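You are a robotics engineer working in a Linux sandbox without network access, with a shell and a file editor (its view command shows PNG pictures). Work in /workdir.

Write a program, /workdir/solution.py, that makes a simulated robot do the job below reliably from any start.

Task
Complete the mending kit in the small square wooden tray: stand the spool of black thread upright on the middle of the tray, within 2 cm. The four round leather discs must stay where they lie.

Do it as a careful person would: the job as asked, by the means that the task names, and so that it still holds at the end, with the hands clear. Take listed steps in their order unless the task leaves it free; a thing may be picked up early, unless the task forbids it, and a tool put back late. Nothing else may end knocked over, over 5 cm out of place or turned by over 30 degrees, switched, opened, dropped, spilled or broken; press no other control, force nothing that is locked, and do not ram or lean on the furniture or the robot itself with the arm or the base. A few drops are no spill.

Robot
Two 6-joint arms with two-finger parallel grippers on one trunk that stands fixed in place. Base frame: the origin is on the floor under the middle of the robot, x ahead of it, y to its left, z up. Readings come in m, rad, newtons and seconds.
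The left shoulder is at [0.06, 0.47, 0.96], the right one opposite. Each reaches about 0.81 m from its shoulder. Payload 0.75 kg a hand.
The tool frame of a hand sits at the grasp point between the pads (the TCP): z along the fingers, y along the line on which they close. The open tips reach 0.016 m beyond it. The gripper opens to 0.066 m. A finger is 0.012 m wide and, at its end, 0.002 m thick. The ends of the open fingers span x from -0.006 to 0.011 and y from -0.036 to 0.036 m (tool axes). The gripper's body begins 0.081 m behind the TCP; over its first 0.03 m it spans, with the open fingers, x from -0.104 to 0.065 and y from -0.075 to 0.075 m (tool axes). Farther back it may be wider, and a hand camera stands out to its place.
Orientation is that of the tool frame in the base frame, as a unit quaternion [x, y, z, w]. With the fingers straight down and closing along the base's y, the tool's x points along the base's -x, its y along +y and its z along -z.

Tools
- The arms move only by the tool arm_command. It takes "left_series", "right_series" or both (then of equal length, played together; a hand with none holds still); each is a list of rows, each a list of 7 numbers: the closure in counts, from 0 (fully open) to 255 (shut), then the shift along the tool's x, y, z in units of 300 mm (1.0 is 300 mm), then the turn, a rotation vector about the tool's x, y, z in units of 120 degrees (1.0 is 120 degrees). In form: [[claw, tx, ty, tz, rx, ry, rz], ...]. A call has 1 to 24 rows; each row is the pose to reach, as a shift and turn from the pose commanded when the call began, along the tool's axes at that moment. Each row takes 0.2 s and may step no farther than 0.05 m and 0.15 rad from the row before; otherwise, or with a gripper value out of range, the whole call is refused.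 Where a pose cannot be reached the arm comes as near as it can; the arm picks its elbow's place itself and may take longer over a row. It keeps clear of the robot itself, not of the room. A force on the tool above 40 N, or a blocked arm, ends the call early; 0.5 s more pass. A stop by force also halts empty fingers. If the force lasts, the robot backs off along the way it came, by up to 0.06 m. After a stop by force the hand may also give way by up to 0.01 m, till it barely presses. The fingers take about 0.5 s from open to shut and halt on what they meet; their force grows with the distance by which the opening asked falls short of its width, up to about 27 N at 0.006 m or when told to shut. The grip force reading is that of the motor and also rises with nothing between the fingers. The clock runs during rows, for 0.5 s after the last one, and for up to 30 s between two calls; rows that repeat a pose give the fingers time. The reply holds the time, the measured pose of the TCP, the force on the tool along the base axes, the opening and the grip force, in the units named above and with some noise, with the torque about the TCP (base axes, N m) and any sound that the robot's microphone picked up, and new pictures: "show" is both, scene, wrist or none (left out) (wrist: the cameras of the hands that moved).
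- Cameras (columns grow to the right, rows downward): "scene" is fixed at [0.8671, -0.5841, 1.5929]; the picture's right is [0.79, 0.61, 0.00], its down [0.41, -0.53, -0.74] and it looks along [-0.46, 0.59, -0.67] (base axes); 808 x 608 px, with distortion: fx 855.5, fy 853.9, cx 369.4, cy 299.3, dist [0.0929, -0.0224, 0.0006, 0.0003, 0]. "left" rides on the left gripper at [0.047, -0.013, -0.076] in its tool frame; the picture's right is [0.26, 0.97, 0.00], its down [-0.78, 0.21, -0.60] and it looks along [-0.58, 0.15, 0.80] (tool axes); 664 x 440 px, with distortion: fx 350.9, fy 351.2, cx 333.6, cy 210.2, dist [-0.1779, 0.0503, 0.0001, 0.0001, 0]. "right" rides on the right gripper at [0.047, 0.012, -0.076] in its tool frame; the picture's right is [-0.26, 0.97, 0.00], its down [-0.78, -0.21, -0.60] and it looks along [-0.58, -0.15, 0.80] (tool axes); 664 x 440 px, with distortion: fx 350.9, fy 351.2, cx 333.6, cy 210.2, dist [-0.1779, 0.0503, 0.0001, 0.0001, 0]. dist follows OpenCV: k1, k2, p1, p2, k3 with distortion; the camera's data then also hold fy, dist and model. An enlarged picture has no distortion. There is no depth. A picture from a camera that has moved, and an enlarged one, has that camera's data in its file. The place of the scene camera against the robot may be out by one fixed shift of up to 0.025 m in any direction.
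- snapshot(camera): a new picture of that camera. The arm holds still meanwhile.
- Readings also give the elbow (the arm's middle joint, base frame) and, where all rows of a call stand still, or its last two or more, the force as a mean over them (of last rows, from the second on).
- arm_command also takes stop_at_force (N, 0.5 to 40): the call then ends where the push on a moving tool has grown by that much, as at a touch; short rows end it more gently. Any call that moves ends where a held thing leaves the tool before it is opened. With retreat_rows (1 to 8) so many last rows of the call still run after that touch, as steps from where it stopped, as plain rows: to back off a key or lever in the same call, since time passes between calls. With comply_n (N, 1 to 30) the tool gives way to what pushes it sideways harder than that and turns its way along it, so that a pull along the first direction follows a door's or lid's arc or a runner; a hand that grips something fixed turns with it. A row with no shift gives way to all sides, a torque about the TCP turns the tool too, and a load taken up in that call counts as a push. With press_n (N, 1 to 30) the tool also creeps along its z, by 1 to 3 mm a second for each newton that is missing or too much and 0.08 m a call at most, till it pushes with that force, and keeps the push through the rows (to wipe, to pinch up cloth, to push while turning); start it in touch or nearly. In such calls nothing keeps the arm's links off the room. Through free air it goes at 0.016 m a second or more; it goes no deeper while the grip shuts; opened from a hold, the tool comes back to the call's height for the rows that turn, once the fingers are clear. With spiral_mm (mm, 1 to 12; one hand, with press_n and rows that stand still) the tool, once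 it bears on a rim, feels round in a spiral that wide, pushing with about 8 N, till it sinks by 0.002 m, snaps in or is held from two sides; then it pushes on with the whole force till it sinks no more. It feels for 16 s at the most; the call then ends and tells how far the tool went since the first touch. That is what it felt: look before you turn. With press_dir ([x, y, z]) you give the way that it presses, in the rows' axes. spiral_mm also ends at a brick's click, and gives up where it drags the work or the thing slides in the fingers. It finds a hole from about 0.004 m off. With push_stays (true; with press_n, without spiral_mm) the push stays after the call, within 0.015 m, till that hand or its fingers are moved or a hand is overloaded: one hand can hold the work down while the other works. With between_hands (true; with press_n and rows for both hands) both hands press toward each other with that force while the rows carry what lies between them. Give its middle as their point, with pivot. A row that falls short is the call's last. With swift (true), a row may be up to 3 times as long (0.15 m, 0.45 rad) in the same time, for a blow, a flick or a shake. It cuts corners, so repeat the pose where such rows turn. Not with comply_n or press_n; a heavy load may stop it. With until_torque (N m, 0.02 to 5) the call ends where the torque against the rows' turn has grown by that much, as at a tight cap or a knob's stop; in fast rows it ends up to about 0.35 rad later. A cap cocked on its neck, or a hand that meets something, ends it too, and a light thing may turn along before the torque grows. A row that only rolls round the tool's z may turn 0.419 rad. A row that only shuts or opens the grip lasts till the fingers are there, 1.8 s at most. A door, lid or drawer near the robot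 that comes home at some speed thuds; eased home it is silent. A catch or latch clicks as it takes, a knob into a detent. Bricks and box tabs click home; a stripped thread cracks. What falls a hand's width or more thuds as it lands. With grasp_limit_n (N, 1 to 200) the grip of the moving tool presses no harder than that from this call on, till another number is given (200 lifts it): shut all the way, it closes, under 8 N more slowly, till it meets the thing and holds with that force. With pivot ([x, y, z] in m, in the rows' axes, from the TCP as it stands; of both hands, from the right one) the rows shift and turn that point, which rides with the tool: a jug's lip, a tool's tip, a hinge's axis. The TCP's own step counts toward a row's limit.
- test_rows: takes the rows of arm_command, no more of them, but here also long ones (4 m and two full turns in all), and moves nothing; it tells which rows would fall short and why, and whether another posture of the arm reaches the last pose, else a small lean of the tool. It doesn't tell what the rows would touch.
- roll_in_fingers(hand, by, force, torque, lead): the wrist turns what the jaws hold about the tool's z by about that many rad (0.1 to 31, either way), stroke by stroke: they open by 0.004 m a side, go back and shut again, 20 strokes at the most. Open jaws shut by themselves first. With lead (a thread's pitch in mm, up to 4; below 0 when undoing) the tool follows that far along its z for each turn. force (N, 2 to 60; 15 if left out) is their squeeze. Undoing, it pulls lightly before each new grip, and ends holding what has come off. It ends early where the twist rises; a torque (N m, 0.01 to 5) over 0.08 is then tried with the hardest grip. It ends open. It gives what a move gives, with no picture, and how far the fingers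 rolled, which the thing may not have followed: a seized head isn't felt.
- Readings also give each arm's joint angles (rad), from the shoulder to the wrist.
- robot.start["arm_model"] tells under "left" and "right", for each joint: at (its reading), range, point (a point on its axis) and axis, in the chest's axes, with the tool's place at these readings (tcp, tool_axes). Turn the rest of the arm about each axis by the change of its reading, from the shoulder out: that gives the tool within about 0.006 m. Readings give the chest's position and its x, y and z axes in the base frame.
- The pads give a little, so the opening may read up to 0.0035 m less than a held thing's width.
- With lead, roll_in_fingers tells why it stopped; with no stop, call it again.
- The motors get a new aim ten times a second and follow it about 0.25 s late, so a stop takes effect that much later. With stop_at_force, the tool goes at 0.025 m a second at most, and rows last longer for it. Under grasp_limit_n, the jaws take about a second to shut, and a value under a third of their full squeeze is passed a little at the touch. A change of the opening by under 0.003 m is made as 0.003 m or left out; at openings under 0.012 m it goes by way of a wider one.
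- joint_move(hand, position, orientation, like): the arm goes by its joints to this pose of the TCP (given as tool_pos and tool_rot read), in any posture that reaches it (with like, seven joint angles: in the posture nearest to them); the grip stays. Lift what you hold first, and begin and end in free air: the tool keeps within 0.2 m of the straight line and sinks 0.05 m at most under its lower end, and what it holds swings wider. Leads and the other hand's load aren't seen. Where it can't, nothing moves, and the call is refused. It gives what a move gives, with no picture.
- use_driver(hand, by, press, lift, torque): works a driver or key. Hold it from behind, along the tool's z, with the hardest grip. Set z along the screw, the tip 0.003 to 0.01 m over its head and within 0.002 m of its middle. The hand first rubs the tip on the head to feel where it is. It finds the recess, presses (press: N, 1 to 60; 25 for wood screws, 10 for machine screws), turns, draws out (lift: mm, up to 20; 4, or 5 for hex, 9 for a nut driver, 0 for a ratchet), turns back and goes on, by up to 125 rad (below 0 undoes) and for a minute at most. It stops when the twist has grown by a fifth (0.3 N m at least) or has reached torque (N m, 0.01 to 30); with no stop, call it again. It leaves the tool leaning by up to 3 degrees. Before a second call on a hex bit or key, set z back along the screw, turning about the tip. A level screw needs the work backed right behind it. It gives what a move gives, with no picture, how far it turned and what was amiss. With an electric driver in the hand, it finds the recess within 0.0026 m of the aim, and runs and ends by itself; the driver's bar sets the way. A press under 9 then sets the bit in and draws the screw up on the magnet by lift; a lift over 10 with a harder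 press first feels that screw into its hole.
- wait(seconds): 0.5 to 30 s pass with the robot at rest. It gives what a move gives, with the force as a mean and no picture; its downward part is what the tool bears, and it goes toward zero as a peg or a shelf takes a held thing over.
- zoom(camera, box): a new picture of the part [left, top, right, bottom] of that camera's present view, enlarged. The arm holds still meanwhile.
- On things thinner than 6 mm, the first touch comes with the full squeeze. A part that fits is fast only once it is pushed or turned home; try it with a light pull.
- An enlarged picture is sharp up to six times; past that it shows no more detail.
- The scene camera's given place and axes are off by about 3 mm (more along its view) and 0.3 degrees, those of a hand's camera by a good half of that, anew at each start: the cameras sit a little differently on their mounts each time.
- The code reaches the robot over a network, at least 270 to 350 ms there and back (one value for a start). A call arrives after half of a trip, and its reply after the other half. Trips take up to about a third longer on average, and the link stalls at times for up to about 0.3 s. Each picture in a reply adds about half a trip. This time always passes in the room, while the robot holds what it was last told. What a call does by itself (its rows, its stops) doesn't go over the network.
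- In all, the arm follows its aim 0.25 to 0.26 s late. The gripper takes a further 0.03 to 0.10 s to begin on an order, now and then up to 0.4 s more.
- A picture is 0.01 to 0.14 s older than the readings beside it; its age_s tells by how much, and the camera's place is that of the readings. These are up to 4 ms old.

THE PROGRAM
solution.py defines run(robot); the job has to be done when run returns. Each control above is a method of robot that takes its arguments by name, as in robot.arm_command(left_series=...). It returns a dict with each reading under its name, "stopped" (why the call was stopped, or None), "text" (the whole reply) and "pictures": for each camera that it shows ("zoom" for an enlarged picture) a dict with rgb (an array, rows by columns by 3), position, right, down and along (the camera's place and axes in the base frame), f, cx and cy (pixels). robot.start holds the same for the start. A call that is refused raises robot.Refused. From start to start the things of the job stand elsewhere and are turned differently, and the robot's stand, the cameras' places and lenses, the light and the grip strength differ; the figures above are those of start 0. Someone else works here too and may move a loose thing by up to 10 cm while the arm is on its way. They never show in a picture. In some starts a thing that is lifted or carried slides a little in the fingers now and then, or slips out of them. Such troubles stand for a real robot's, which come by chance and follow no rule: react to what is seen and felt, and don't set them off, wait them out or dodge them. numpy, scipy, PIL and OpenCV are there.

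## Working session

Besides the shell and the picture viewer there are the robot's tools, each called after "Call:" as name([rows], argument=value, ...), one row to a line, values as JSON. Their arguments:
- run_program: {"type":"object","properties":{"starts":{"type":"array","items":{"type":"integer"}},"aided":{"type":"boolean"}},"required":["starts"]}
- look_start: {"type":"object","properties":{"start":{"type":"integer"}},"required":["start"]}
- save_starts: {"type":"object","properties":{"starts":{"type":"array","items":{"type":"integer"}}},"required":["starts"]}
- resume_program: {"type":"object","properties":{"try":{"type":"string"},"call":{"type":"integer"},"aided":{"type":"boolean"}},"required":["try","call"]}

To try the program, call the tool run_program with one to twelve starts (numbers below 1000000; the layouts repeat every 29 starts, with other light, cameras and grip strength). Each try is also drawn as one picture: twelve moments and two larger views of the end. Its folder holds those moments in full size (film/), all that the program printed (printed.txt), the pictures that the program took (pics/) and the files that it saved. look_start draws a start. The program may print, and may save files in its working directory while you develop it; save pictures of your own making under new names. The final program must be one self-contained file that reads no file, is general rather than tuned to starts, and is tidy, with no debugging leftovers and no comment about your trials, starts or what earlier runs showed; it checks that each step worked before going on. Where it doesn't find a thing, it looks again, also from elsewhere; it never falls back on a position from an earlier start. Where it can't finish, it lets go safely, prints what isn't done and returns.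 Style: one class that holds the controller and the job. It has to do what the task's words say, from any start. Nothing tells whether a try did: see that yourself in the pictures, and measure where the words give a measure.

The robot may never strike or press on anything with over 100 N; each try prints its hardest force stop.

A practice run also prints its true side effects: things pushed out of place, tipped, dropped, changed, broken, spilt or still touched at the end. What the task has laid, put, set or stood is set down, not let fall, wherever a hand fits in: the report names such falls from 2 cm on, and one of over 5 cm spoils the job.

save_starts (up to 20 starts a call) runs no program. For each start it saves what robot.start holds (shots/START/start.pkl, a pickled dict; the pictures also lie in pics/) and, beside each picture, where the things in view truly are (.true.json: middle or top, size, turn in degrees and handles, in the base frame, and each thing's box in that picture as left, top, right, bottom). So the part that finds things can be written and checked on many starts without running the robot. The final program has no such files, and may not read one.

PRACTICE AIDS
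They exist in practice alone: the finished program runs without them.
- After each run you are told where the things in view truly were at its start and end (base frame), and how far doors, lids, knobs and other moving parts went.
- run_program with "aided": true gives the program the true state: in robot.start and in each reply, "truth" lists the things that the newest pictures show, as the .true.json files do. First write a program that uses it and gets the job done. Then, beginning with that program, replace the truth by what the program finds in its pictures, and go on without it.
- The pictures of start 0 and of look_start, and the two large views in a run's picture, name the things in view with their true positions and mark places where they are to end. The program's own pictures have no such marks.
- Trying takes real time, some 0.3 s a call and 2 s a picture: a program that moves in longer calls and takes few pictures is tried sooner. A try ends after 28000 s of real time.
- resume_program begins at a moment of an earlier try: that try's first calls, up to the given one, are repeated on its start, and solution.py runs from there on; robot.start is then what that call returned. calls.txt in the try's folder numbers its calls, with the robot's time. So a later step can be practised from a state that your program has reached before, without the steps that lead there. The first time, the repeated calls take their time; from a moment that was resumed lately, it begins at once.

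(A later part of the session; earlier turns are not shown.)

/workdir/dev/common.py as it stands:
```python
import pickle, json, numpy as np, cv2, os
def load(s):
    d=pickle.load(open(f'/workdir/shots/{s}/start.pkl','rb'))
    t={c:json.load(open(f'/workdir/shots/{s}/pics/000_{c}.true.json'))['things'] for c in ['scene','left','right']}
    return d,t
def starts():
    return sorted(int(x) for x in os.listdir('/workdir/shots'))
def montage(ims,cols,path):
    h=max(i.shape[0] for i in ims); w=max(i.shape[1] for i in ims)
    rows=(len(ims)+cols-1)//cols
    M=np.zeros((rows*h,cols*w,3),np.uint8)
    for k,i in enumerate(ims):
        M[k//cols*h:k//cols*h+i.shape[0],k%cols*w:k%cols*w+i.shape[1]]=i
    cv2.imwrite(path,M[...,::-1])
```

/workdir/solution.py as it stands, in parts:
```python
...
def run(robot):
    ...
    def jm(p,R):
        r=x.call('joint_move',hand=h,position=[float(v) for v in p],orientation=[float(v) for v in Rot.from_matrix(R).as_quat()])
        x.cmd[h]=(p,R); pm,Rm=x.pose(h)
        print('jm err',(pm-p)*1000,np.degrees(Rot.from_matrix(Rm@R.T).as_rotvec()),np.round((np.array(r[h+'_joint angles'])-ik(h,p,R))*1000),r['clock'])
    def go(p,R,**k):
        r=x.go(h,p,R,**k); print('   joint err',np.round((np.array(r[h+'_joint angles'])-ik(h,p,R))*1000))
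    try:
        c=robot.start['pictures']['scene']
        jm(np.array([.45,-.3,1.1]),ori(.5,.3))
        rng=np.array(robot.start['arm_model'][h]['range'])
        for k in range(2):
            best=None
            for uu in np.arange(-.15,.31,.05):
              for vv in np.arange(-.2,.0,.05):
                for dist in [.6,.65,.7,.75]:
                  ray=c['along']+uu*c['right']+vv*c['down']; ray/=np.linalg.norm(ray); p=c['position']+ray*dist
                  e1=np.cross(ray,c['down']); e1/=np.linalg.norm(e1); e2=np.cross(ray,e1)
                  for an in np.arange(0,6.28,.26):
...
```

```bash
cd /workdir/dev; cat > p1_head.py <<'E'
"""Stands the spool of thread upright on the middle of the wooden tray."""
from types import SimpleNamespace as Record

import cv2
import numpy as np
from scipy import ndimage
from scipy.spatial import cKDTree
from scipy.spatial.transform import Rotation

UP = np.array([0.0, 0.0, 1.0])
TABLE_Z = 0.75

# The things, in metres.
SPOOL_HALF, FLANGE_RADIUS, FLANGE_THICK, THREAD_RADIUS = 0.028, 0.010, 0.005, 0.0085
TRAY_HALF, TRAY_CORNER, TRAY_RIM, TRAY_FLOOR = 0.0525, 0.011, 0.012, 0.004
DISC_RADIUS, DISC_OFFSET, DISC_EDGE = 0.018, 0.027, 0.0058
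WOOD = (215, 175, 115)
DISCS = [((1, 1), (175, 45, 50)), ((1, -1), (170, 112, 70)),
         ((-1, -1), (235, 230, 220)), ((-1, 1), (62, 58, 62))]

# Corners of a finger's blade and of its root: tool x, distance from the pad, tool z.
FINGER_PARTS = [
    [(x, u, z) for x, thick, z in [(-0.001, 0.003, 0.016), (0.011, 0.003, 0.016),
                                   (0.022, 0.018, -0.04), (-0.022, 0.02, -0.058)] for u in (0, thick)],
    [(x, u, z) for x, z in [(0.022, -0.04), (0.033, -0.053), (0.03, -0.068), (-0.024, -0.068),
                            (-0.022, -0.058)] for u in (0, 0.022)]]


def unit(v):
    return v / np.maximum(np.linalg.norm(v, axis=-1, keepdims=True), 1e-9)


def turn(vector):
    return Rotation.from_rotvec(vector).as_matrix()


def turn_vector(matrix):
    return Rotation.from_matrix(matrix).as_rotvec()


def angle_between(a, b):
    return np.arccos(np.clip(np.sum(unit(a) * unit(b), axis=-1), -1, 1))


def heading(angle):
    return np.stack([np.cos(angle), np.sin(angle), 0 * angle], -1)


def frame_about(axis):
    """A rotation matrix whose third column is the given axis."""
    side = unit(np.cross(np.eye(3)[np.argmin(np.abs(axis))], axis))
    return np.column_stack([side, np.cross(axis, side), axis])


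E
cat > p2_see.py <<'E'
# ---------------------------------------------------------------- pictures

def make_view(picture):
    """A picture without distortion, with its pinhole camera and the mask of its usable pixels."""
    rows, cols = picture["rgb"].shape[:2]
    dist = np.asarray(picture.get("dist", np.zeros(5)), float)
    lens = np.array([[picture["f"], 0, picture["cx"]], [0, picture.get("fy", picture["f"]), picture["cy"]], [0, 0, 1]])
    pad = int(0.08 * cols) if dist[0] < 0 else 0
    f, centre = picture["f"], np.array([picture["cx"], picture["cy"]]) + pad
    pinhole = np.array([[f, 0, centre[0]], [0, f, centre[1]], [0, 0, 1]])
    u, v = cv2.initUndistortRectifyMap(lens, dist, None, pinhole, (cols + 2 * pad, rows + 2 * pad), cv2.CV_32FC1)
    rgb = cv2.remap(np.ascontiguousarray(picture["rgb"]), u, v, cv2.INTER_CUBIC, borderMode=cv2.BORDER_REPLICATE)
    rgb = cv2.GaussianBlur(rgb.astype(np.float32), (0, 0), 0.6)
    return Record(rgb=rgb, pale=(rgb.min(2) + rgb[..., 1]) / 2, f=f, centre=centre,
                  usable=((u >= 0) & (v >= 0) & (u <= cols - 1) & (v <= rows - 1)).astype(np.uint8),
                  position=np.array(picture["position"], float),
                  axes=np.array([picture["right"], picture["down"], picture["along"]], float))


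def project(view, points):
    local = (points - view.position) @ view.axes.T
    return local[..., :2] / np.maximum(local[..., 2:], 1e-3) * view.f + view.centre


def rays(view, pixels):
    flat = (pixels - view.centre) / view.f
    return unit(np.concatenate([flat, np.ones_like(flat[..., :1])], -1) @ view.axes)


def on_level(view, pixels, z):
    """Where the rays through the pixels come down to height z."""
    ray = rays(view, pixels)
    return view.position + ray * ((z - view.position[2]) / np.minimum(ray[..., 2], -0.02))[..., None]


def sample(image, pixels):
    """The image's values at these pixels; zero outside it."""
    flat = np.clip(pixels.reshape(-1, 2), -9, 9999).astype(np.float32)
    grid = np.resize(flat, (len(flat) // 1024 + 1, 1024, 2))
    values = cv2.remap(image, grid, None, cv2.INTER_LINEAR)
    return values.reshape(-1, *image.shape[2:])[:len(flat)].reshape(pixels.shape[:-1] + image.shape[2:])


def mask_out(view, corners, margin):
    """Marks the outline of a convex body as not usable."""
    outline = cv2.convexHull(np.clip(project(view, corners), -5000, 5000).astype(np.int32))
    cv2.fillConvexPoly(view.usable, outline, 0)
    cv2.polylines(view.usable, [outline], True, 0, margin)


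def fit_outline(view, outline, origin, axes, prior, reach):
    """Moves a model until its outline lies on the picture's edges.

    outline(eye) gives, in the model's frame, edge points, the directions across these edges and
    the colour step to expect there. prior(origin, axes) gives further residuals in units of their
    spread. Returns the pose, each point's agreement (nan where hidden) and the points.
    """
    bloom = 0.0
    for span in np.maximum(reach * np.array([1, 0.7, 0.5, 0.35, 0.25, 0, 0]), 2.0):
        points, across, step = outline((view.position - origin) @ axes)
        pixels = project(view, origin + points @ axes.T)
        sight = unit(origin + points @ axes.T - view.position)
        edge = project(view, origin + points @ axes.T + 1e-4 * np.cross(across @ axes.T, sight)) - pixels
        normal = unit(edge[:, ::-1] * [1, -1])
        outward = project(view, origin + (points + 1e-4 * across) @ axes.T) - pixels
        normal *= np.sign(np.sum(normal * outward, 1))[:, None]
        offsets = np.linspace(-1, 1, 25) * span
        half = max(span / 10, 0.8)
        line = pixels[:, None] + normal[:, None] * offsets[:, None]
        inner, outer = (sample(view.rgb, line + s * half * normal[:, None]) for s in (-1, 1))
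        contrast = np.sum((inner - outer) * step[:, None], 2) / (np.maximum(inner, outer).mean(2) + 40)
        best = np.argmax(contrast * (1 - 0.4 * (offsets / span) ** 2), 1)
        strength = contrast[np.arange(len(best)), best]
        peak = np.maximum(contrast - 0.6 * strength[:, None], 1e-9) * (np.abs(np.arange(25) - best[:, None]) <= 5)
        found = peak @ offsets / peak.sum(1)
        seen = sample(view.usable, line).min(1) > 0
        weight = np.clip(strength / 0.2, 0, 1) * seen * (best > 0) * (best < 24)
        target, glare = pixels + normal * found[:, None], np.sign(step.sum(1))

        def residuals(x):
            moved, turned = origin + x[:3], turn(x[3:6]) @ axes
            gap = np.sum((project(view, moved + points @ turned.T) - target) * normal, 1) + (bloom + x[6]) * glare
            return np.concatenate([gap, prior(moved, turned), x[:3] / 0.05, x[3:6], [(bloom + x[6]) / 0.4]])

        x = np.zeros(7)
        slope = np.column_stack([(residuals(1e-5 * e) - residuals(x)) / 1e-5 for e in np.eye(7)])
        for _ in range(4):
            gaps = residuals(x)
            w = np.ones(len(gaps))
            w[:len(points)] = weight / (1 + (gaps[:len(points)] / (0.35 * span)) ** 2) / (0.6 * span) ** 2
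            information = slope.T @ (slope * w[:, None])
            x -= np.linalg.solve(information, slope.T @ (w * gaps))
        agreement = weight * np.exp(-(residuals(x)[:len(points)] / 1.3) ** 2)
        origin, axes, bloom = origin + x[:3], turn(x[3:6]) @ axes, bloom + x[6]
    return Record(origin=origin, axes=axes, agreement=np.where(seen, agreement, np.nan), points=points,
                  covariance=np.linalg.inv(information)[:6, :6])


def known_mean(values, default=0.0):
    known = values[~np.isnan(values)]
    return known.mean() if len(known) > 3 else default


# ---------------------------------------------------------------- the spool

def spool_parts(eye, points):
    """What the rays from the eye through the points meet first: 0 nothing, 1 a flange, 2 the thread."""
    ray = points - eye
    a, b = np.sum(ray[:, :2] ** 2, 1), ray[:, :2] @ eye[:2]
    rise = np.where(np.abs(ray[:, 2]) < 1e-9, 1e-9, ray[:, 2])
    inner = SPOOL_HALF - FLANGE_THICK
    nearest, part = np.full(len(ray), np.inf), np.zeros(len(ray), int)
    for radius, low, high, label in [(FLANGE_RADIUS, inner, SPOOL_HALF, 1), (THREAD_RADIUS, -inner, inner, 2),
                                     (FLANGE_RADIUS, -SPOOL_HALF, -inner, 1)]:
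        root = np.sqrt(np.maximum(b * b - a * (eye[:2] @ eye[:2] - radius ** 2), 0))
        ends = (low - eye[2]) / rise, (high - eye[2]) / rise
        enter, leave = np.maximum((-b - root) / a, np.minimum(*ends)), np.minimum((-b + root) / a, np.maximum(*ends))
        first = (enter < leave) & (enter < nearest)
        nearest[first], part[first] = enter[first], label
    return part


def spool_outline(eye):
    """The visible borders of the spool's pale flanges and dark thread, each pointing to its darker side."""
    inner = SPOOL_HALF - FLANGE_THICK
    facing = np.arctan2(eye[1], eye[0])
    ring = heading(facing + np.linspace(0, 2 * np.pi, 36, endpoint=False))
    points, tangents = [], []
    for radius, z in [(FLANGE_RADIUS, SPOOL_HALF), (FLANGE_RADIUS, inner), (THREAD_RADIUS, inner)]:
        for end in (-1, 1):
            points.append(ring * radius + UP * z * end)
            tangents.append(np.cross(UP, ring))
    middle = SPOOL_HALF - FLANGE_THICK / 2
    for radius, levels in [(FLANGE_RADIUS, [end * middle + d for end in (-1, 1) for d in (-0.001, 0.001)]),
                           (THREAD_RADIUS, np.linspace(-0.019, 0.019, 8))]:
        for side in (-1, 1):
            graze = facing + side * np.arccos(min(radius / np.hypot(eye[0], eye[1]), 1))
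            points.append(heading(graze) * radius + np.outer(levels, UP))
            tangents.append(np.tile(UP, (len(levels), 1)))
    points = np.concatenate(points)
    across = unit(np.cross(np.concatenate(tangents), points - eye))
    near, far = ([spool_parts(eye, points + s * gap * across) for s in (-1, 1)] for gap in (5e-5, 6e-4))
    keep = (near[0] != near[1]) & (near[0] == far[0]) & (near[1] == far[1])
    paleness = np.array([1, 2, 0])
    across *= np.sign(paleness[near[0]] - paleness[near[1]])[:, None]
    return points[keep], across[keep], np.tile([0.1, 0.5, 0.4], (keep.sum(), 1))


def spool_likeness(view, centres, axes):
    """How much the picture looks like the spool (0 to 1) for each of many poses."""
    toward = unit(view.position - centres)
    axes = axes * np.where(np.sum(axes * toward, 1) < 0, -1, 1)[:, None]
    side = unit(np.cross(axes, toward))
    front = np.cross(side, axes)
    middle = SPOOL_HALF - FLANGE_THICK / 2

    def shade(points):
        pixels = project(view, points)
        return sample(view.pale, pixels), sample(view.usable, pixels).astype(np.float32)

    def around_flange(end, angles, inset):
        centre = centres + end * middle * axes
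        sight = unit(view.position - centre)
        rise = np.abs(np.sum(axes * sight, 1))
        height = FLANGE_RADIUS * rise + FLANGE_THICK / 2 * np.sqrt(1 - np.minimum(rise, 1) ** 2)
        lengthwise = np.cross(sight, side) * (height - inset)[:, None]
        return shade(centre[:, None] + side[:, None] * ((FLANGE_RADIUS - inset) * np.cos(angles))[:, None]
                     + lengthwise[:, None] * np.sin(angles)[:, None])

    def share(values, seen):
        return (np.sum(np.clip(values, 0, 1) * seen, 1) + 0.3 * np.sum(1 - seen, 1)) / seen.shape[1]

    circle, arc = np.linspace(0, 2 * np.pi, 12, endpoint=False), np.linspace(-2.8, -0.34, 5)
    (cap, cap_seen), (beside_cap, _) = around_flange(1, circle, 0.002), around_flange(1, circle, -0.0025)
    (foot, foot_seen), (beside_foot, _) = around_flange(-1, arc, 0.0018), around_flange(-1, arc, -0.0025)
    spots = np.array([(0.0068 if s else 0.0085, s, z) for s in (-0.005, 0, 0.005) for z in (-0.017, -0.006, 0.005, 0.015)])
    thread, thread_seen = shade(centres[:, None] + spots @ np.stack([front, side, axes], 1))
    level = np.maximum(np.median(cap, 1), 60)[:, None]
    dark = np.sort(thread, 1)[:, -2:-1]
    even = share((cap - dark) / np.maximum(level - dark, 1) / 0.7, cap_seen)
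    return (share((level - thread) / level / 0.4, thread_seen) ** 3 * even
            * (0.45 * share((cap - beside_cap) / level / 0.4, cap_seen)
               + 0.35 * share((foot - dark) / level / 0.3, foot_seen)
               + 0.2 * share((foot - beside_foot) / level / 0.3, foot_seen)))


def spool_guesses(view, lying, within, levels, count):
    """The likeliest poses (centre, axis) of a spool that stands or lies on one of the levels."""
    bright = cv2.erode(view.pale, np.ones((2, 2))) > np.maximum(1.35 * ndimage.minimum_filter(view.pale, 41) + 25, 70)
    pixels = np.argwhere(bright & (view.usable > 0))[:, ::-1].astype(float)
    end_z = FLANGE_RADIUS if lying else 2 * SPOOL_HALF - FLANGE_THICK / 2
    ends = on_level(view, pixels, np.mean(levels) + end_z)
    keep = np.flatnonzero(within(ends))
    if not len(keep):
        return []
    cell = 0.002 if lying else 0.0013
    pixels = pixels[keep[np.unique(np.round(ends[keep, :2] / cell) @ [1e4, 1], return_index=True)[1]]]
    ends = np.concatenate([on_level(view, pixels, z + end_z) for z in levels])
    directions = heading(np.linspace(0, 2 * np.pi, 72, endpoint=False)) if lying else UP[None]
    ends, axes = np.repeat(ends, len(directions), 0), np.tile(directions, (len(ends), 1))
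    centres = ends - (SPOOL_HALF - FLANGE_THICK / 2) * axes
    level = sample(view.pale, project(view, ends))
    front = unit(np.cross(np.cross(axes, view.position - centres), axes)) * THREAD_RADIUS
    keep = np.sum(axes * (view.position - centres), 1) > 0
    for along in (-0.012, 0.0, 0.012):
        keep &= sample(view.pale, project(view, centres + front + along * axes)) < 0.85 * level
    if lying:
        keep &= sample(view.pale, project(view, 2 * centres - ends + front)) > 0.45 * level
    centres, axes = centres[keep], axes[keep]
    likeness = np.concatenate([np.zeros(0)] + [spool_likeness(view, centres[i:i + 20000], axes[i:i + 20000])
                                               for i in range(0, len(centres), 20000)])
    guesses = []
    while len(guesses) < count and likeness.max(initial=0) > 0.3:
        best = np.argmax(likeness)
        guesses.append((centres[best], axes[best]))
        likeness[angle_between(centres - view.position, centres[best] - view.position)
                 < 0.008 / np.linalg.norm(centres[best] - view.position)] = 0
    return guesses


def fit_spool(view, centre, axis, tilt_spread=0.1, depth_spread=0.03):
    """The spool's exact pose near a guess, with a score from 0 to 1."""
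    def prior(origin, axes):
        return np.concatenate([(origin - centre) / depth_spread, (axes[:, 2] - axis) / tilt_spread])

    scale = view.f / np.linalg.norm(centre - view.position)
    fit = fit_outline(view, spool_outline, centre, frame_about(axis), prior, max(0.003 * scale, 3))
    fit.axis = fit.axes[:, 2]
    ends = [known_mean(fit.agreement[fit.points[:, 2] * end > 0.021], 0.3) for end in (-1, 1)]
    fit.score = np.sqrt(spool_likeness(view, fit.origin[None], fit.axis[None])[0] * np.mean(ends))
    return fit


# ---------------------------------------------------------------- the tray

def rounded_square(half, corner, count):
    """Points on a square with round corners, and their outward normals."""
    straight = np.linspace(-1, 1, count) * (half - corner)
    bend = heading(np.radians([22.5, 45, 67.5]))
    points = np.concatenate([np.column_stack([half + 0 * straight, straight, 0 * straight]),
                             bend * corner + np.array([1, 1, 0]) * (half - corner)])
    normals = np.concatenate([np.tile([1.0, 0, 0], (count, 1)), bend])
    quarters = [turn(UP * k * np.pi / 2).T for k in range(4)]
    return np.concatenate([points @ q for q in quarters]), np.concatenate([normals @ q for q in quarters])


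def tray_outline(eye):
    """The tray's silhouette and the borders of its discs, with the colour step across each."""
    rim, normals = rounded_square(TRAY_HALF, TRAY_CORNER, 12)
    away = np.sum(normals * (rim - eye), 1) > 0
    points = [rim + np.where(away[:, None], UP * (TRAY_RIM - 0.0004) - normals * 0.0006, UP * 0.0005 - normals * 0.0005)]
    across, steps = [normals], [np.tile([0.6, 0.4, 0.0], (len(rim), 1))]
    ring = heading(np.linspace(0, 2 * np.pi, 24, endpoint=False))
    for corner, colour in DISCS:
        border = np.array([*corner, 0]) * DISC_OFFSET + ring * DISC_RADIUS
        border[:, 2] = np.where(np.sum(ring * (border - eye), 1) > 0, DISC_EDGE, TRAY_FLOOR)
        at_rim = border + (eye - border) * ((TRAY_RIM - border[:, 2]) / (eye[2] - border[:, 2]))[:, None]
        clear = np.abs(at_rim[:, :2]).max(1) < TRAY_HALF - 0.006
        step = np.subtract(colour, WOOD)
        points.append(border[clear])
        across.append(ring[clear])
        steps.append(np.tile(step / np.abs(step).sum() * 1.3, (clear.sum(), 1)))
    points, across = np.concatenate(points), np.concatenate(across)
    across = unit(np.cross(np.cross(UP, across), points - eye))
    across *= np.sign(np.sum(across * np.concatenate([normals] + [ring] * 0 + []), 1))[:, None] if False else 1
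    return points, -across, np.concatenate(steps)


def tray_guess(view, middle, half):
    """The best match (centre, yaw, likeness) of the tray's pattern within a square of the table."""
    cell, reach = 0.002, 30
    grid = np.arange(-half - reach * cell, half + reach * cell, cell)
    level = np.stack(np.broadcast_arrays(middle[0] + grid[:, None], middle[1] + grid, TABLE_Z + 0.006), -1)
    pixels = project(view, level)
    plan, seen = sample(view.rgb, pixels), sample(view.usable, pixels) > 0
    plan[~seen] = 70
    x, y = np.meshgrid(*[np.arange(-reach, reach + 1) * cell] * 2, indexing="ij")
    best = (-1.0, None, 0.0)
    for yaw in np.radians(np.arange(0, 360, 8)):
        u, v = x * np.cos(yaw) + y * np.sin(yaw), y * np.cos(yaw) - x * np.sin(yaw)
        pattern = np.full(x.shape + (3,), 45, np.float32)
        pattern[np.maximum(np.abs(u), np.abs(v)) < TRAY_HALF] = WOOD
        for (a, b), colour in DISCS:
            pattern[np.hypot(u - a * DISC_OFFSET, v - b * DISC_OFFSET) < DISC_RADIUS] = colour
        match = cv2.matchTemplate(plan, cv2.GaussianBlur(pattern, (0, 0), 1), cv2.TM_CCOEFF_NORMED)
        i, j = np.unravel_index(np.argmax(match), match.shape)
        if match[i, j] > best[0]:
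            best = (match[i, j], level[i + reach, j + reach] * [1, 1, 0] + UP * TABLE_Z, yaw)
    return best[1], turn(UP * best[2]), best[0]


def fit_tray(view, centre, axes, tilt_spread=0.1, depth_spread=0.03, reach=0.007):
    """The tray's exact pose near a guess, with a score from 0 to 1."""
    def prior(origin, turned):
        return np.concatenate([(origin - centre) / depth_spread, (turned[:, 2] - axes[:, 2]) / tilt_spread])

    scale = view.f / np.linalg.norm(centre - view.position)
    fit = fit_outline(view, tray_outline, centre, axes, prior, max(reach * scale, 4))
    fit.score = np.nansum(fit.agreement) / max(np.sum(~np.isnan(fit.agreement)), 40)
    return fit


E
python3 - <<'E'
s=open('p2_see.py').read()
a=s.index("    points, across = np.concatenate(points), np.concatenate(across)\n    across = unit(np.cross(np.cross(UP"); b=s.index("def tray_guess")
s=s[:a]+"""    points = np.concatenate(points)
    return points, unit(np.cross(np.cross(UP, np.concatenate(across)), eye - points)), np.concatenate(steps)


"""+s[b:]
open('p2_see.py','w').write(s)
E
cat > lib.py <<'E'
import glob
exec(''.join(open(f).read() for f in sorted(glob.glob('/workdir/dev/p[0-9]_*.py'))))
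np.set_printoptions(precision=4,suppress=True,linewidth=200)
def draw(view,fit,outline,k=4,half=None):
    pts,ac,_=outline((view.position-fit.origin)@fit.axes); px=project(view,fit.origin+fit.points@fit.axes.T)
    c=px.mean(0); h=int(half or np.abs(px-c).max()*1.25); k=130/h*k/4
    M=np.array([[k,0,-(c[0]-h)*k],[0,k,-(c[1]-h)*k]])
    im=cv2.warpAffine(view.rgb*(.6+.4*view.usable[...,None]),M,(int(2*h*k),)*2,flags=cv2.INTER_CUBIC).clip(0,255).astype(np.uint8)
    for p,a in zip(px,fit.agreement):
        cv2.circle(im,tuple(int(v*16) for v in (p-c+h)*k),16,(0,0,255) if np.isnan(a) else (0,255,0) if a>.5 else (255,0,255),-1,cv2.LINE_AA,4)
    return im
def wrist_view(r,h,pic=None):
    v=make_view(pic or r['pictures'][h]); p=np.array(r[h+'_tool_pos']); R=Rotation.from_quat(r[h+'_tool_rot']).as_matrix(); w=r[h+'_grip_width']
    for sg in(-1,1):
        for part in FINGER_PARTS:
            P=np.array(part); P[:,1]=sg*(P[:,1]+w/2); mask_out(v,p+P@R.T,9)
    v.tcp=p; v.tool=R
    return v
E
cat > t_scene.py <<'E'
from common import *; from lib import *; import time
ims=[]
for s in starts():
    d,t=load(s); v=make_view(d['pictures']['scene']); t0=time.time()
    sp=np.array([x for x in t['scene'] if x['name']=='thread spool'][0]['centre']); tr=np.array([x.get('top',x.get('centre')) for x in t['scene'] if x['name']=='wooden tray'][0])
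    c,A,l=tray_guess(v,[.55,0],.45); f=fit_tray(v,c,A,.01); t1=time.time()
    within=lambda P:(P[:,0]>.2)&(P[:,0]<.9)&(abs(P[:,1])<.6)
    G=spool_guesses(v,False,within,[.75],6); F=sorted([fit_spool(v,c,a,.02) for c,a in G],key=lambda f:-f.score); t2=time.time()
    G=spool_guesses(v,True,within,[.75],4); FL=sorted([fit_spool(v,c,a,.1) for c,a in G],key=lambda f:-f.score); t3=time.time()
    e=lambda f,z,p:((on_level(v,project(v,f.origin),z)-p)[:2]*1000).round()
    print(s,'tray %.2f %.2f'%(l,f.score),e(f,.75,tr),'spool',[round(float(g.score),2) for g in F[:3]],F and e(F[0],.778,sp),'lying',[round(float(g.score),2) for g in FL[:2]],'t %.1f %.1f %.1f'%(t1-t0,t2-t1,t3-t2))
    if s<6: ims+=[draw(v,f,tray_outline),draw(v,F[0],spool_outline)]
montage(ims,6,'m.png')
E
python3 t_scene.py
```

```text
0 tray 0.81 0.83 [5. 3.] spool [0.81, 0.38, 0.3] [3. 3.] lying [0.54, 0.49] t 1.3 0.2 1.3
1 tray 0.79 0.77 [ 2. -2.] spool [0.84, 0.47, 0.39] [ 0. -7.] lying [0.66, 0.62] t 1.1 0.2 1.5
2 tray 0.88 0.85 [13. 20.] spool [0.85, 0.37, 0.32] [ 9. 17.] lying [0.57, 0.56] t 1.1 0.1 0.8
3 tray 0.75 0.95 [11. 29.] spool [0.97, 0.48, 0.46] [12. 22.] lying [0.63, 0.58] t 1.1 0.2 1.4
4 tray 0.79 0.89 [3. 7.] spool [0.9, 0.32, 0.29] [-1.  7.] lying [0.5, 0.35] t 1.1 0.1 0.5
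5 tray 0.81 0.89 [18. -4.] spool [0.9, 0.32, 0.28] [15. -0.] lying [0.58, 0.55] t 1.1 0.1 0.6
6 tray 0.85 0.91 [7. 1.] spool [0.93, 0.4, 0.4] [ 9. -4.] lying [0.6, 0.5] t 1.1 0.2 1.9
7 tray 0.79 0.81 [ -1. -12.] spool [0.66, 0.36, 0.32] [ -4. -16.] lying [0.6, 0.58] t 1.1 0.2 0.9
8 tray 0.82 0.86 [7. 0.] spool [0.8, 0.46, 0.35] [3. 2.] lying [0.48, 0.43] t 1.1 0.2 0.7
9 tray 0.77 0.88 [ 6. -5.] spool [0.85, 0.35, 0.32] [4. 3.] lying [0.53, 0.5] t 1.1 0.1 0.4
10 tray 0.89 0.90 [14. -9.] spool [0.94, 0.34, 0.32] [10. -7.] lying [0.56, 0.5] t 1.1 0.1 0.7
11 tray 0.80 0.76 [ -7. -13.] spool [0.8, 0.45, 0.4] [ -9. -10.] lying [0.68, 0.57] t 1.1 0.2 1.5
12 tray 0.87 0.88 [ 5. -6.] spool [0.94, 0.39, 0.34] [ 1. -4.] lying [0.54, 0.52] t 1.1 0.1 0.6
13 tray 0.87 0.87 [2. 6.] spool [0.96, 0.45, 0.34] [3. 5.] lying [0.52, 0.43] t 1.1 0.1 0.8
14 tray 0.76 0.92 [ 5. 18.] spool [0.75, 0.39, 0.29] [-1. 22.] lying [0.59, 0.56] t 1.1 0.1 0.5
15 tray 0.88 0.88 [16. -6.] spool [0.95, 0.54, 0.38] [11. -1.] lying [0.56, 0.52] t 1.1 0.1 0.7
16 tray 0.90 0.96 [13. -7.] spool [0.96, 0.37, 0.35] [ 8. -4.] lying [0.47, 0.45] t 1.1 0.1 0.5
17 tray 0.87 0.93 [14. 18.] spool [0.79, 0.35, 0.33] [ 9. 14.] lying [0.58, 0.58] t 1.1 0.1 1.0
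18 tray 0.74 0.78 [ 7. -6.] spool [0.81, 0.51, 0.47] [  7. -11.] lying [0.62, 0.54] t 1.2 0.2 1.4
19 tray 0.80 0.94 [ 13. -14.] spool [0.91, 0.33, 0.29] [ 7. -7.] lying [0.52, 0.49] t 1.1 0.1 0.7
20 tray 0.83 0.91 [23.  1.] spool [0.75, 0.46, 0.41] [20.  5.] lying [0.49, 0.48] t 1.2 0.2 0.6
21 tray 0.87 0.85 [6. 7.] spool [0.86, 0.3, 0.24] [ 3. 10.] lying [0.53, 0.48] t 1.1 0.2 0.6
22 tray 0.85 0.89 [  9. -13.] spool [0.94, 0.47, 0.35] [ 8. -9.] lying [0.51, 0.46] t 1.1 0.1 0.7
23 tray 0.86 0.85 [15.  3.] spool [0.83, 0.38, 0.33] [9. 8.] lying [0.53, 0.5] t 1.1 0.1 0.6
24 tray 0.89 0.90 [-0.  6.] spool [0.97, 0.45, 0.37] [0. 2.] lying [0.46, 0.44] t 1.2 0.1 0.9
25 tray 0.71 0.86 [ 18. -20.] spool [0.39, 0.34, 0.28] [-124.  190.] lying [0.47, 0.37] t 1.1 0.1 0.7
26 tray 0.86 0.93 [ 7. 10.] spool [0.77, 0.42, 0.4] [ 2. 12.] lying [0.49, 0.44] t 1.1 0.1 0.6
27 tray 0.87 0.85 [14. -1.] spool [0.88, 0.34, 0.31] [13.  6.] lying [0.66, 0.62] t 1.1 0.1 0.6
28 tray 0.83 0.86 [19. -8.] spool [0.92, 0.34, 0.34] [12. -8.] lying [0.55, 0.55] t 1.1 0.1 0.8
29 tray 0.77 0.83 [10. -9.] spool [0.94, 0.36, 0.28] [ 7. -8.] lying [0.5, 0.48] t 1.2 0.1 0.5
30 tray 0.83 0.92 [ 4. 14.] spool [0.89, 0.39, 0.36] [4. 6.] lying [0.55, 0.47] t 1.2 0.2 0.9
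31 tray 0.88 0.87 [-1. -0.] spool [0.76, 0.44, 0.28] [-6. -5.] lying [0.61, 0.48] t 1.1 0.2 1.1
32 tray 0.82 0.91 [-1. 24.] spool [0.86, 0.39, 0.35] [ 0. 15.] lying [0.42, 0.4] t 1.2 0.1 0.8
33 tray 0.70 0.87 [14.  3.] spool [0.95, 0.37, 0.36] [11.  3.] lying [0.48, 0.39] t 1.2 0.2 0.7
34 tray 0.83 0.91 [ 9. -5.] spool [0.94, 0.31, 0.31] [ 5. -2.] lying [0.51, 0.51] t 1.2 0.1 0.6
35 tray 0.77 0.86 [13.  3.] spool [0.79, 0.44, 0.44] [13. -0.] lying [0.66, 0.59] t 1.2 0.2 1.8
36 tray 0.87 0.91 [ 5. -0.] spool [0.86, 0.29, 0.26] [ 1. -3.] lying [0.54, 0.51] t 1.1 0.1 0.4
37 tray 0.84 0.87 [ 7. 13.] spool [0.91, 0.34, 0.34] [ 1. 14.] lying [0.59, 0.59] t 1.2 0.2 0.8
38 tray 0.78 0.88 [15. -3.] spool [0.88, 0.4, 0.31] [14.  5.] lying [0.54, 0.53] t 1.2 0.2 0.7
39 tray 0.85 0.85 [10. 17.] spool [0.6, 0.4, 0.39] [ 3. 19.] lying [0.55, 0.48] t 1.2 0.2 0.8
```

View /workdir/dev/m.png

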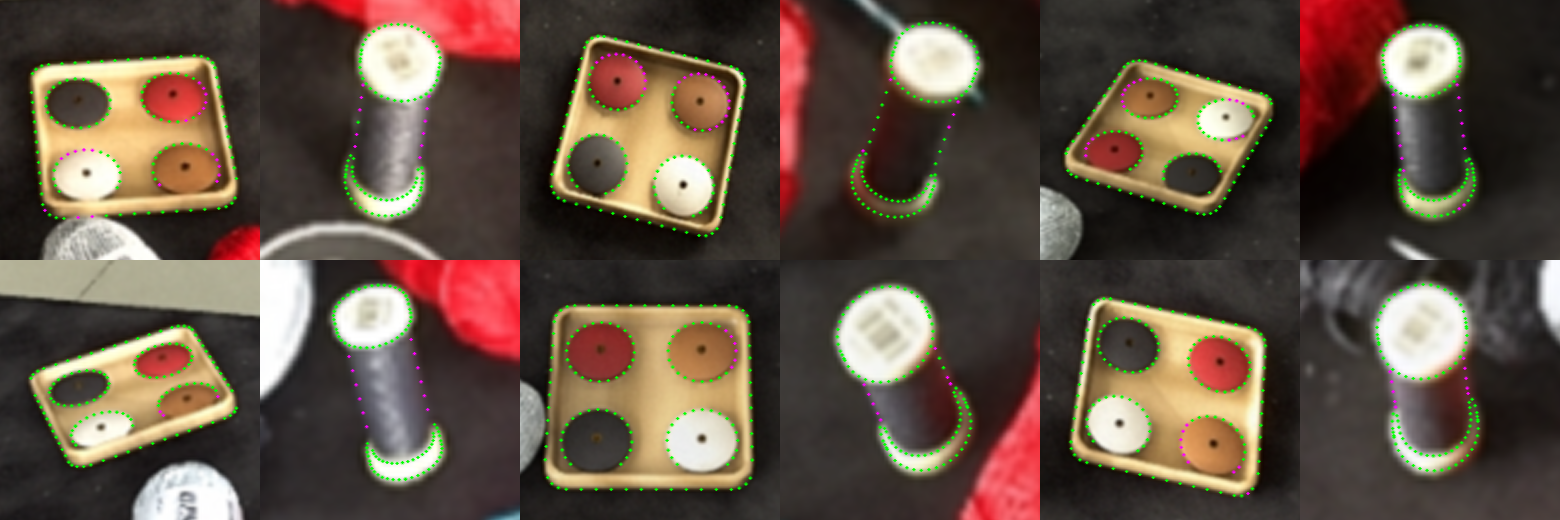

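```bash
cd /workdir/dev; cat > t_w.py <<'E'
from common import *; from lib import *
L=pickle.load(open('../runs/003_start0/log.pkl','rb')); ims=[]
sp=np.array([0.605, -0.057, 0.778]); tr=np.array([0.422, 0.036, 0.75])
for t,r in L[1:14]:
    if 'right' not in r['pictures']: continue
    v=wrist_view(r,'right')
    if t=='tray':
        c,A,l=tray_guess(v,tr,.05); f=fit_tray(v,c,A)
        yaw=np.arctan2(f.axes[1,0],f.axes[0,0]); k=np.round((yaw-np.radians(-137))/(np.pi/2))
        E=turn(UP*(np.radians(-137)+k*np.pi/2))@f.axes.T
        print(t,'%.2f %.2f'%(l,f.score),'E',np.degrees(turn_vector(E)).round(1),'b',((tr-E@(f.origin-v.tcp)-v.tcp)*1000).round(1),'raw',((f.origin-tr)*1000).round(1),'sd',(np.sqrt(np.diag(f.covariance))*1000).round(1)); ims.append(draw(v,f,tray_outline))
    else:
        G=spool_guesses(v,False,lambda P:np.linalg.norm(P[:,:2]-sp[:2],axis=1)<.12,[.735,.75,.765],4); F=sorted([fit_spool(v,c,a) for c,a in G],key=lambda f:-f.score); f=F[0]
        print(t,[round(float(g.score),2) for g in F],'raw',((f.origin-sp)*1000).round(1),'E',np.degrees(np.cross(f.axis,UP)).round(1),'sd',(np.sqrt(np.diag(f.covariance))*1000).round(1)); ims.append(draw(v,f,spool_outline))
ims.append(cv2.resize((v.rgb*(.4+.6*v.usable[...,None])).astype(np.uint8),(260,184)))
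montage(ims,6,'m.png')
E
python3 t_w.py
```

```text
tray 0.79 0.77 E [ 1.1 -2.1  0.8] b [-0.1  1.6 -5.3] raw [-5.5 -6.2  1.1] sd [ 0.4  0.5  1.1 11.  10.6  5.3]
tray 0.75 0.76 E [ 0.8 -1.8  1.3] b [-0.6  3.1 -1.3] raw [-1.3 -5.9 -1.6] sd [0.4 0.5 0.7 7.2 6.6 4.7]
tray 0.71 0.74 E [ 0.6 -1.5  1.5] b [-1.6  3.2  0.5] raw [ 1.1 -5.4 -2.4] sd [0.3 0.3 0.4 4.5 4.8 3.9]
tray 0.66 0.73 E [ 0.6 -1.4  1.9] b [-3.2  4.   1.2] raw [ 3.2 -5.6 -2.4] sd [0.2 0.2 0.2 3.1 3.6 3.3]
tray 0.56 0.72 E [ 0.7 -1.5  1.6] b [-2.8  2.7  2.5] raw [ 1.5 -3.4 -2.7] sd [0.2 0.1 0.2 3.4 3.9 3.2]
tray 0.56 0.68 E [ 0.4 -1.2  1.6] b [-2.6  4.7  3.4] raw [ 1.6 -5.1 -3.5] sd [0.2 0.1 0.1 3.  3.6 3.2]
spool [0.76, 0.43, 0.38, 0.34] raw [-1.5 -4.  -8.4] E [-0.1 -2.1  0. ] sd [  2.6   1.7   3.6  39.   18.  999.3]
spool [0.82, 0.49, 0.36, 0.26] raw [-0.1 -0.6 -4.8] E [-1.4 -0.2  0. ] sd [  2.3   1.5   3.1  12.6  30.7 999.7]
spool [0.73, 0.59, 0.55, 0.42] raw [ 3.  -0.7 -8.1] E [ 0.2 -2.6  0. ] sd [  1.4   0.9   1.7  47.4  15.  998.9]
spool [0.66, 0.41, 0.37, 0.35] raw [ 4.6 -1.1 -8.3] E [ 0.7 -3.3  0. ] sd [  0.8   0.5   0.8  58.2  16.6 998.3]
spool [0.7, 0.33, 0.28, 0.26] raw [ 3.2 -1.3 -6. ] E [ 0.6 -3.4  0. ] sd [  0.5   0.3   0.5  59.5  13.9 998.2]
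```

View /workdir/dev/m.png

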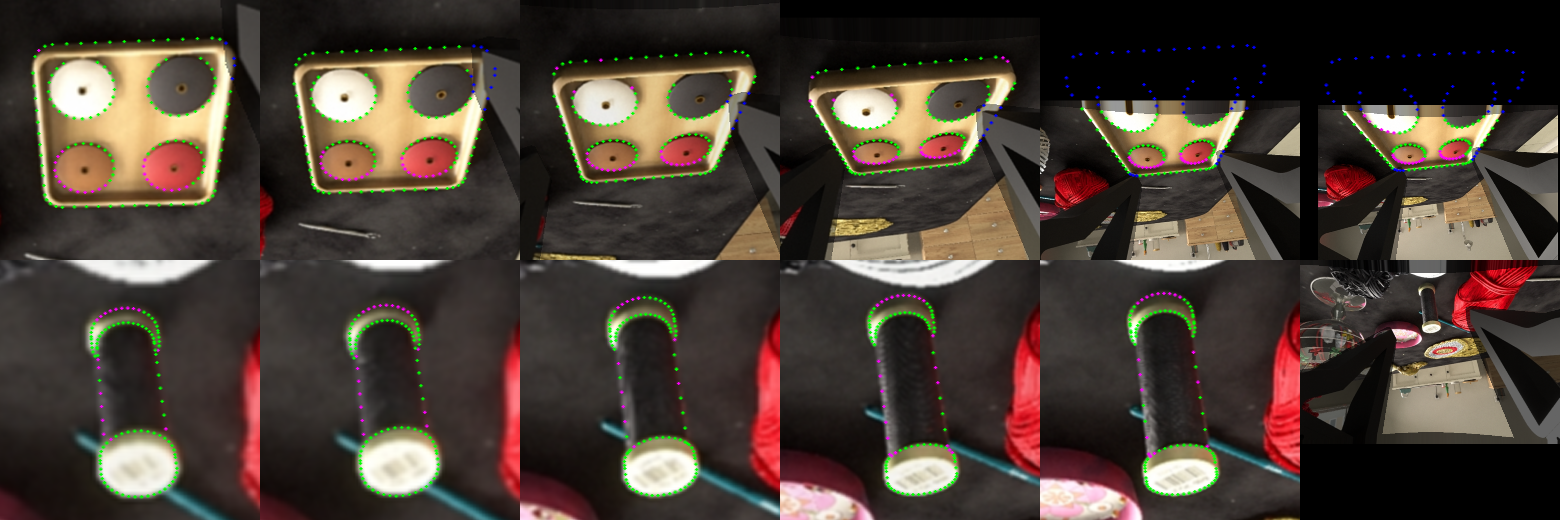

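```bash
cd /workdir/dev; cat > p4_kin.py <<'E'
# ---------------------------------------------------------------- the arms

def describe_arm(start, hand):
    """Link lengths and joint limits from the robot's model, and what is known so far of the arm's play."""
    model = start["arm_model"][hand]
    points = np.array(model["point"])
    upper, fore = points[3] - points[1], points[5] - points[3]
    mirror = np.sign(model["axis"][0][2])
    limits = np.array(model["range"])[JOINTS]
    return Record(hand=hand, shoulder=points[1] + start["chest position"], upper=np.linalg.norm(upper),
                  fore=np.linalg.norm(fore), wrist=np.linalg.norm(np.array(model["tcp"]) - points[5]),
                  crook=model["at"][3] - angle_between(upper, fore), signs=np.array([mirror, 1, 1, mirror, 1, mirror]),
                  low=np.maximum(limits[:, 0], [-1.9, -1.0, 0.38, -2.4, 0.2, -3]), high=np.minimum(limits[:, 1], [1.9, 2, 2.4, 2.4, 2.1, 3]),
                  lag=np.array([[-0.004, 0.008, -0.008, -0.003, 0.0, -0.005], [0.004, 0.046, 0.014, 0.003, 0.014, 0.005]]),
                  aim=None, claw=0, skew=np.eye(3))


def tool_pose(arm, q):
    """Forward kinematics: the tool's position and axes for rows of six joint angles."""
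    upper = Rotation.from_euler("ZY", np.stack([q[..., 0], q[..., 1] + arm.crook], -1))
    fore = Rotation.from_euler("ZY", np.stack([q[..., 0], q[..., 1] + q[..., 2]], -1))
    tool = fore * Rotation.from_euler("ZYZ", q[..., 3:])
    return arm.shoulder + upper.apply(UP) * arm.upper + fore.apply(UP) * arm.fore + tool.apply(UP) * arm.wrist, tool.as_matrix()


def joint_angles(arm, position, axes):
    """Inverse kinematics, with the elbow up and the wrist bent forward."""
    wrist = position - arm.wrist * axes[..., 2] - arm.shoulder
    waist, out = np.arctan2(wrist[..., 1], wrist[..., 0]), np.hypot(wrist[..., 0], wrist[..., 1])
    bend = np.arccos(np.clip((np.sum(wrist ** 2, -1) - arm.upper ** 2 - arm.fore ** 2) / (2 * arm.upper * arm.fore), -1, 1))
    upper = np.arctan2(out, wrist[..., 2]) - np.arctan2(arm.fore * np.sin(bend), arm.upper + arm.fore * np.cos(bend))
    m = np.swapaxes(Rotation.from_euler("ZY", np.stack([waist, upper + bend], -1)).as_matrix(), -1, -2) @ axes
    return np.stack([waist, upper - arm.crook, bend + arm.crook, np.arctan2(m[..., 1, 2], m[..., 0, 2]),
                     np.arccos(np.clip(m[..., 2, 2], -1, 1)), np.arctan2(m[..., 2, 1], -m[..., 2, 0])], -1)


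def joint_room(arm, position, axes):
    """How far the joints stay from their limits at these tool poses; below 0 out of reach."""
    q = joint_angles(arm, position, axes)
    return np.min(np.minimum(q - arm.low, arm.high - q) * [1, 1, 0.4, 0.5, 0.3, 0.5], -1)


def leaning(yaw, lean):
    """Tool axes with the fingers leaning from straight down toward the direction yaw."""
    yaw, lean = np.broadcast_arrays(yaw, lean)
    return Rotation.from_euler("ZY", np.stack([yaw, np.pi - lean], -1)).as_matrix()


E
sed -i 's/^TABLE_Z = 0.75$/TABLE_Z = 0.75\nJOINTS = [0, 1, 3, 4, 5, 6]\nFULL_OPENING = 0.066/' p1_head.py
cat > ctl.py <<'E'
class Ctl:
    def __init__(self, robot):
        self.robot, self.state = robot, robot.start
        self.arms = [describe_arm(robot.start, hand) for hand in ("left", "right")]

    def joints(self, arm):
        return np.array(self.state[arm.hand + "_joint angles"])[JOINTS] * arm.signs

    def pose(self, arm):
        return (np.array(self.state[arm.hand + "_tool_pos"]),
                arm.skew @ Rotation.from_quat(self.state[arm.hand + "_tool_rot"]).as_matrix())

    def jump(self, arm, position, axes):
        q = joint_angles(arm, position, arm.skew.T @ axes)
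        like = np.insert(q * arm.signs, 2, 0)
        self.state = self.robot.joint_move(hand=arm.hand, position=position.tolist(), like=like.tolist(),
                                           orientation=Rotation.from_matrix(arm.skew.T @ axes).as_quat().tolist())
        arm.aim = q

    def follow(self, arm, path, show="none"):
        here = start = self.joints(arm)
        lag, way, aims = here - arm.aim, np.zeros(6), [arm.aim]
        for q in path:
            moving = np.abs(q - here) > 0.002
            way = np.where(moving, np.sign(q - here), way)
            here = np.where(moving, q, here)
            lag = np.where(way > 0, np.minimum(arm.lag[0], lag), np.where(way < 0, np.maximum(arm.lag[1], lag), lag))
            aim = np.minimum(here - lag, arm.high + 0.0)
            (p0, p1), (r0, r1) = tool_pose(arm, np.array([aims[-1], aim]))
            parts = int(max(np.linalg.norm(p1 - p0) / 0.045, np.linalg.norm(turn_vector(r0.T @ r1)) / 0.135)) + 1
            aims += list(np.linspace(aims[-1], aim, parts + 1)[1:])
        aims.append(aims[-1])
        for first in range(0, len(aims) - 1, 24):
            positions, axes = tool_pose(arm, np.array(aims[first:first + 25]))
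            rows = np.column_stack([np.full(len(axes) - 1, arm.claw), (positions[1:] - positions[0]) @ axes[0] / 0.3,
                                    turn_vector(axes[0].T @ axes[1:]) / np.radians(120)])
            self.state = self.robot.arm_command(**{arm.hand + "_series": rows.tolist()},
                                                show=show if first + 25 >= len(aims) else "none")
            arm.aim = aims[first + len(rows)]
            if self.state["stopped"]:
                print('STOPPED', self.state["stopped"])
        now = self.joints(arm)
        lag = now - arm.aim
        print('   way',way.astype(int),'moved',((now-start)*1000).round().astype(int),'lag',(lag*1000).round().astype(int),'err',((now-path[-1])*1000).round().astype(int))
        for side, sign in enumerate((1, -1)):
            went = (way == sign) & ((now - start) * sign > 0.003)
            arm.lag[side] += np.where(went, 0.7 * (lag - arm.lag[side]), 0)
            stuck = (way == sign) & ~went & ((path[-1] - now) * sign > 0.002)
            arm.lag[side] += np.where(stuck, lag - arm.lag[side] - sign * 0.002, 0)

    def move(self, arm, position, axes, step=0.012, show="none", swing=False):
        start = self.joints(arm)
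        goal = joint_angles(arm, position, arm.skew.T @ axes)
        (p0, p1), (r0, r1) = tool_pose(arm, np.array([start, goal]))
        spin = turn_vector(r1 @ r0.T)
        count = int(max(np.linalg.norm(p1 - p0) / step, np.linalg.norm(spin) / (4 * step), np.abs(goal - start).max() / (8 * step))) + 2
        share = np.linspace(0, 1, count + 1)[1:, None]
        share = 0.5 * share + 0.25 * (1 - np.cos(np.pi * share))
        path = start + share * (goal - start) if swing else joint_angles(arm, p0 + share * (p1 - p0), turn(share * spin) @ r0)
        self.follow(arm, path, show)
        p, r = self.pose(arm)
        print('move err', ((p - position) * 1000).round(1), np.degrees(turn_vector(r @ axes.T)).round(1), 'F', self.state[arm.hand + '_force'], self.state['clock'])
E
cat > logwrap.py <<'E'
import pickle
np.set_printoptions(precision=4,suppress=True,linewidth=200)
class Logged:
    def __init__(s,r): s.r=r; s.start=r.start; s.Refused=r.Refused; s.log=[('start',{},r.start)]
    def __getattr__(s,n):
        def f(**k):
            x=getattr(s.r,n)(**k); s.log.append((n,k,x)); return x
        return f
    def save(s): pickle.dump(s.log,open('log.pkl','wb'))
E
cat p[0-9]_*.py ctl.py logwrap.py > ../solution.py; cat >> ../solution.py <<'E'
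def run(robot):
    R=Logged(robot); c=Ctl(R)
    T=robot.start['truth']
    sp=np.array([x for x in T if x['name']=='thread spool'][0]['centre']); tr=np.array([x.get('top',x.get('centre')) for x in T if x['name']=='wooden tray'][0]); tr[2]=.75
    try:
        for a in c.arms:
            p,ax=c.pose(a); yaw=-np.sign(a.shoulder[1])*.1
            c.jump(a,a.shoulder*[1,1,0]+heading(yaw)*.3+UP*1.08,leaning(yaw,0.))
        def zoom(a,P,size):
            pic=c.state['pictures'][a.hand]; v=np.array([pic['right'],pic['down'],pic['along']])@(P-pic['position'])
            u=cv2.projectPoints(v[None],np.zeros(3),np.zeros(3),np.array([[pic['f'],0,pic['cx']],[0,pic['fy'],pic['cy']],[0,0,1]]),pic['dist'])[0].ravel()
            h=max(size*pic['f']/v[2],40); u=np.clip(u,[1.5*h,h],[664-1.5*h,440-h])
            R.zoom(camera=a.hand,box=[int(u[0]-1.5*h),int(u[1]-h),int(u[0]+1.5*h),int(u[1]+h)])
        for what,X,poses in [('spool',sp,[(.2,.2,0,-.04),(.2,.2,0,.04),(.14,.16,15,0),(.1,.12,30,0)]),('tray',tr,[(.18,.22,0,0),(.12,.14,20,0),(.08,.1,35,0),(.08,.1,35,-35),(.08,.1,35,35),(.02,.07,40,-20)])]:
            a=min(c.arms,key=lambda a:np.linalg.norm(a.shoulder-X)); d=X-a.shoulder; az=np.arctan2(d[1],d[0])
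            for k,(back,up,lean,side) in enumerate(poses):
                yaw=az+(np.radians(side) if abs(side)>1 else 0)
                p=X-heading(yaw)*back+UP*up+heading(az+np.pi/2)*(side if abs(side)<1 else 0); O=leaning(yaw,np.radians(lean))
                if joint_room(a,p,O)<0: print('skip'); continue
                print(what,k); c.move(a,p,O,step=.025,show='wrist',swing=k==0); R.log.append((what,a.hand,{}))
                if k in(0,2): zoom(a,X,.06 if what=='spool' else .07)
            p,O=c.pose(a); c.move(a,p*[1,1,0]-heading(az)*.05+UP*1.0,leaning(az,.2),step=.03)
            if what=='spool' and np.linalg.norm(a.shoulder-tr)>np.min([np.linalg.norm(b.shoulder-tr) for b in c.arms]):
                yaw=-np.sign(a.shoulder[1])*.1; c.move(a,a.shoulder*[1,1,0]+heading(yaw)*.3+UP*1.08,leaning(yaw,0.),step=.04,swing=True)
    finally: R.save()
E
python3 -c "
from common import *; from lib import *
d,t=load(3)
for h in ['left','right']:
    a=describe_arm(d,h); q=np.array(d[h+'_joint angles'])[JOINTS]*a.signs; p,R=tool_pose(a,q); print(a.crook,a.upper,a.fore,a.wrist,p-d[h+'_tool_pos'],joint_angles(a,p,R)-q,Rotation.from_matrix(R).as_quat(),d[h+'_tool_rot'])
print(leaning(0.,.5))
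"
```

```text
0.19572645536594302 0.30590065380773546 0.2999373934673701 0.19972070498573752 [-0.0007  0.0002  0.0001] [-0. -0.  0.  0.  0. -0.] [ 0.0002  0.9999 -0.011  -0.0133] [0.0, 1.0, -0.011, -0.013]
0.19581843840569757 0.3058852726105002 0.2999512793771682 0.19981634067312914 [ 0.0001 -0.0001 -0.    ] [-0.  0.  0.  0. -0.  0.] [-0.0017  1.     -0.0033 -0.0055] [-0.001, 1.0, -0.003, -0.005]
[[-0.8776  0.      0.4794]
 [ 0.      1.      0.    ]
 [-0.4794  0.     -0.8776]]
```

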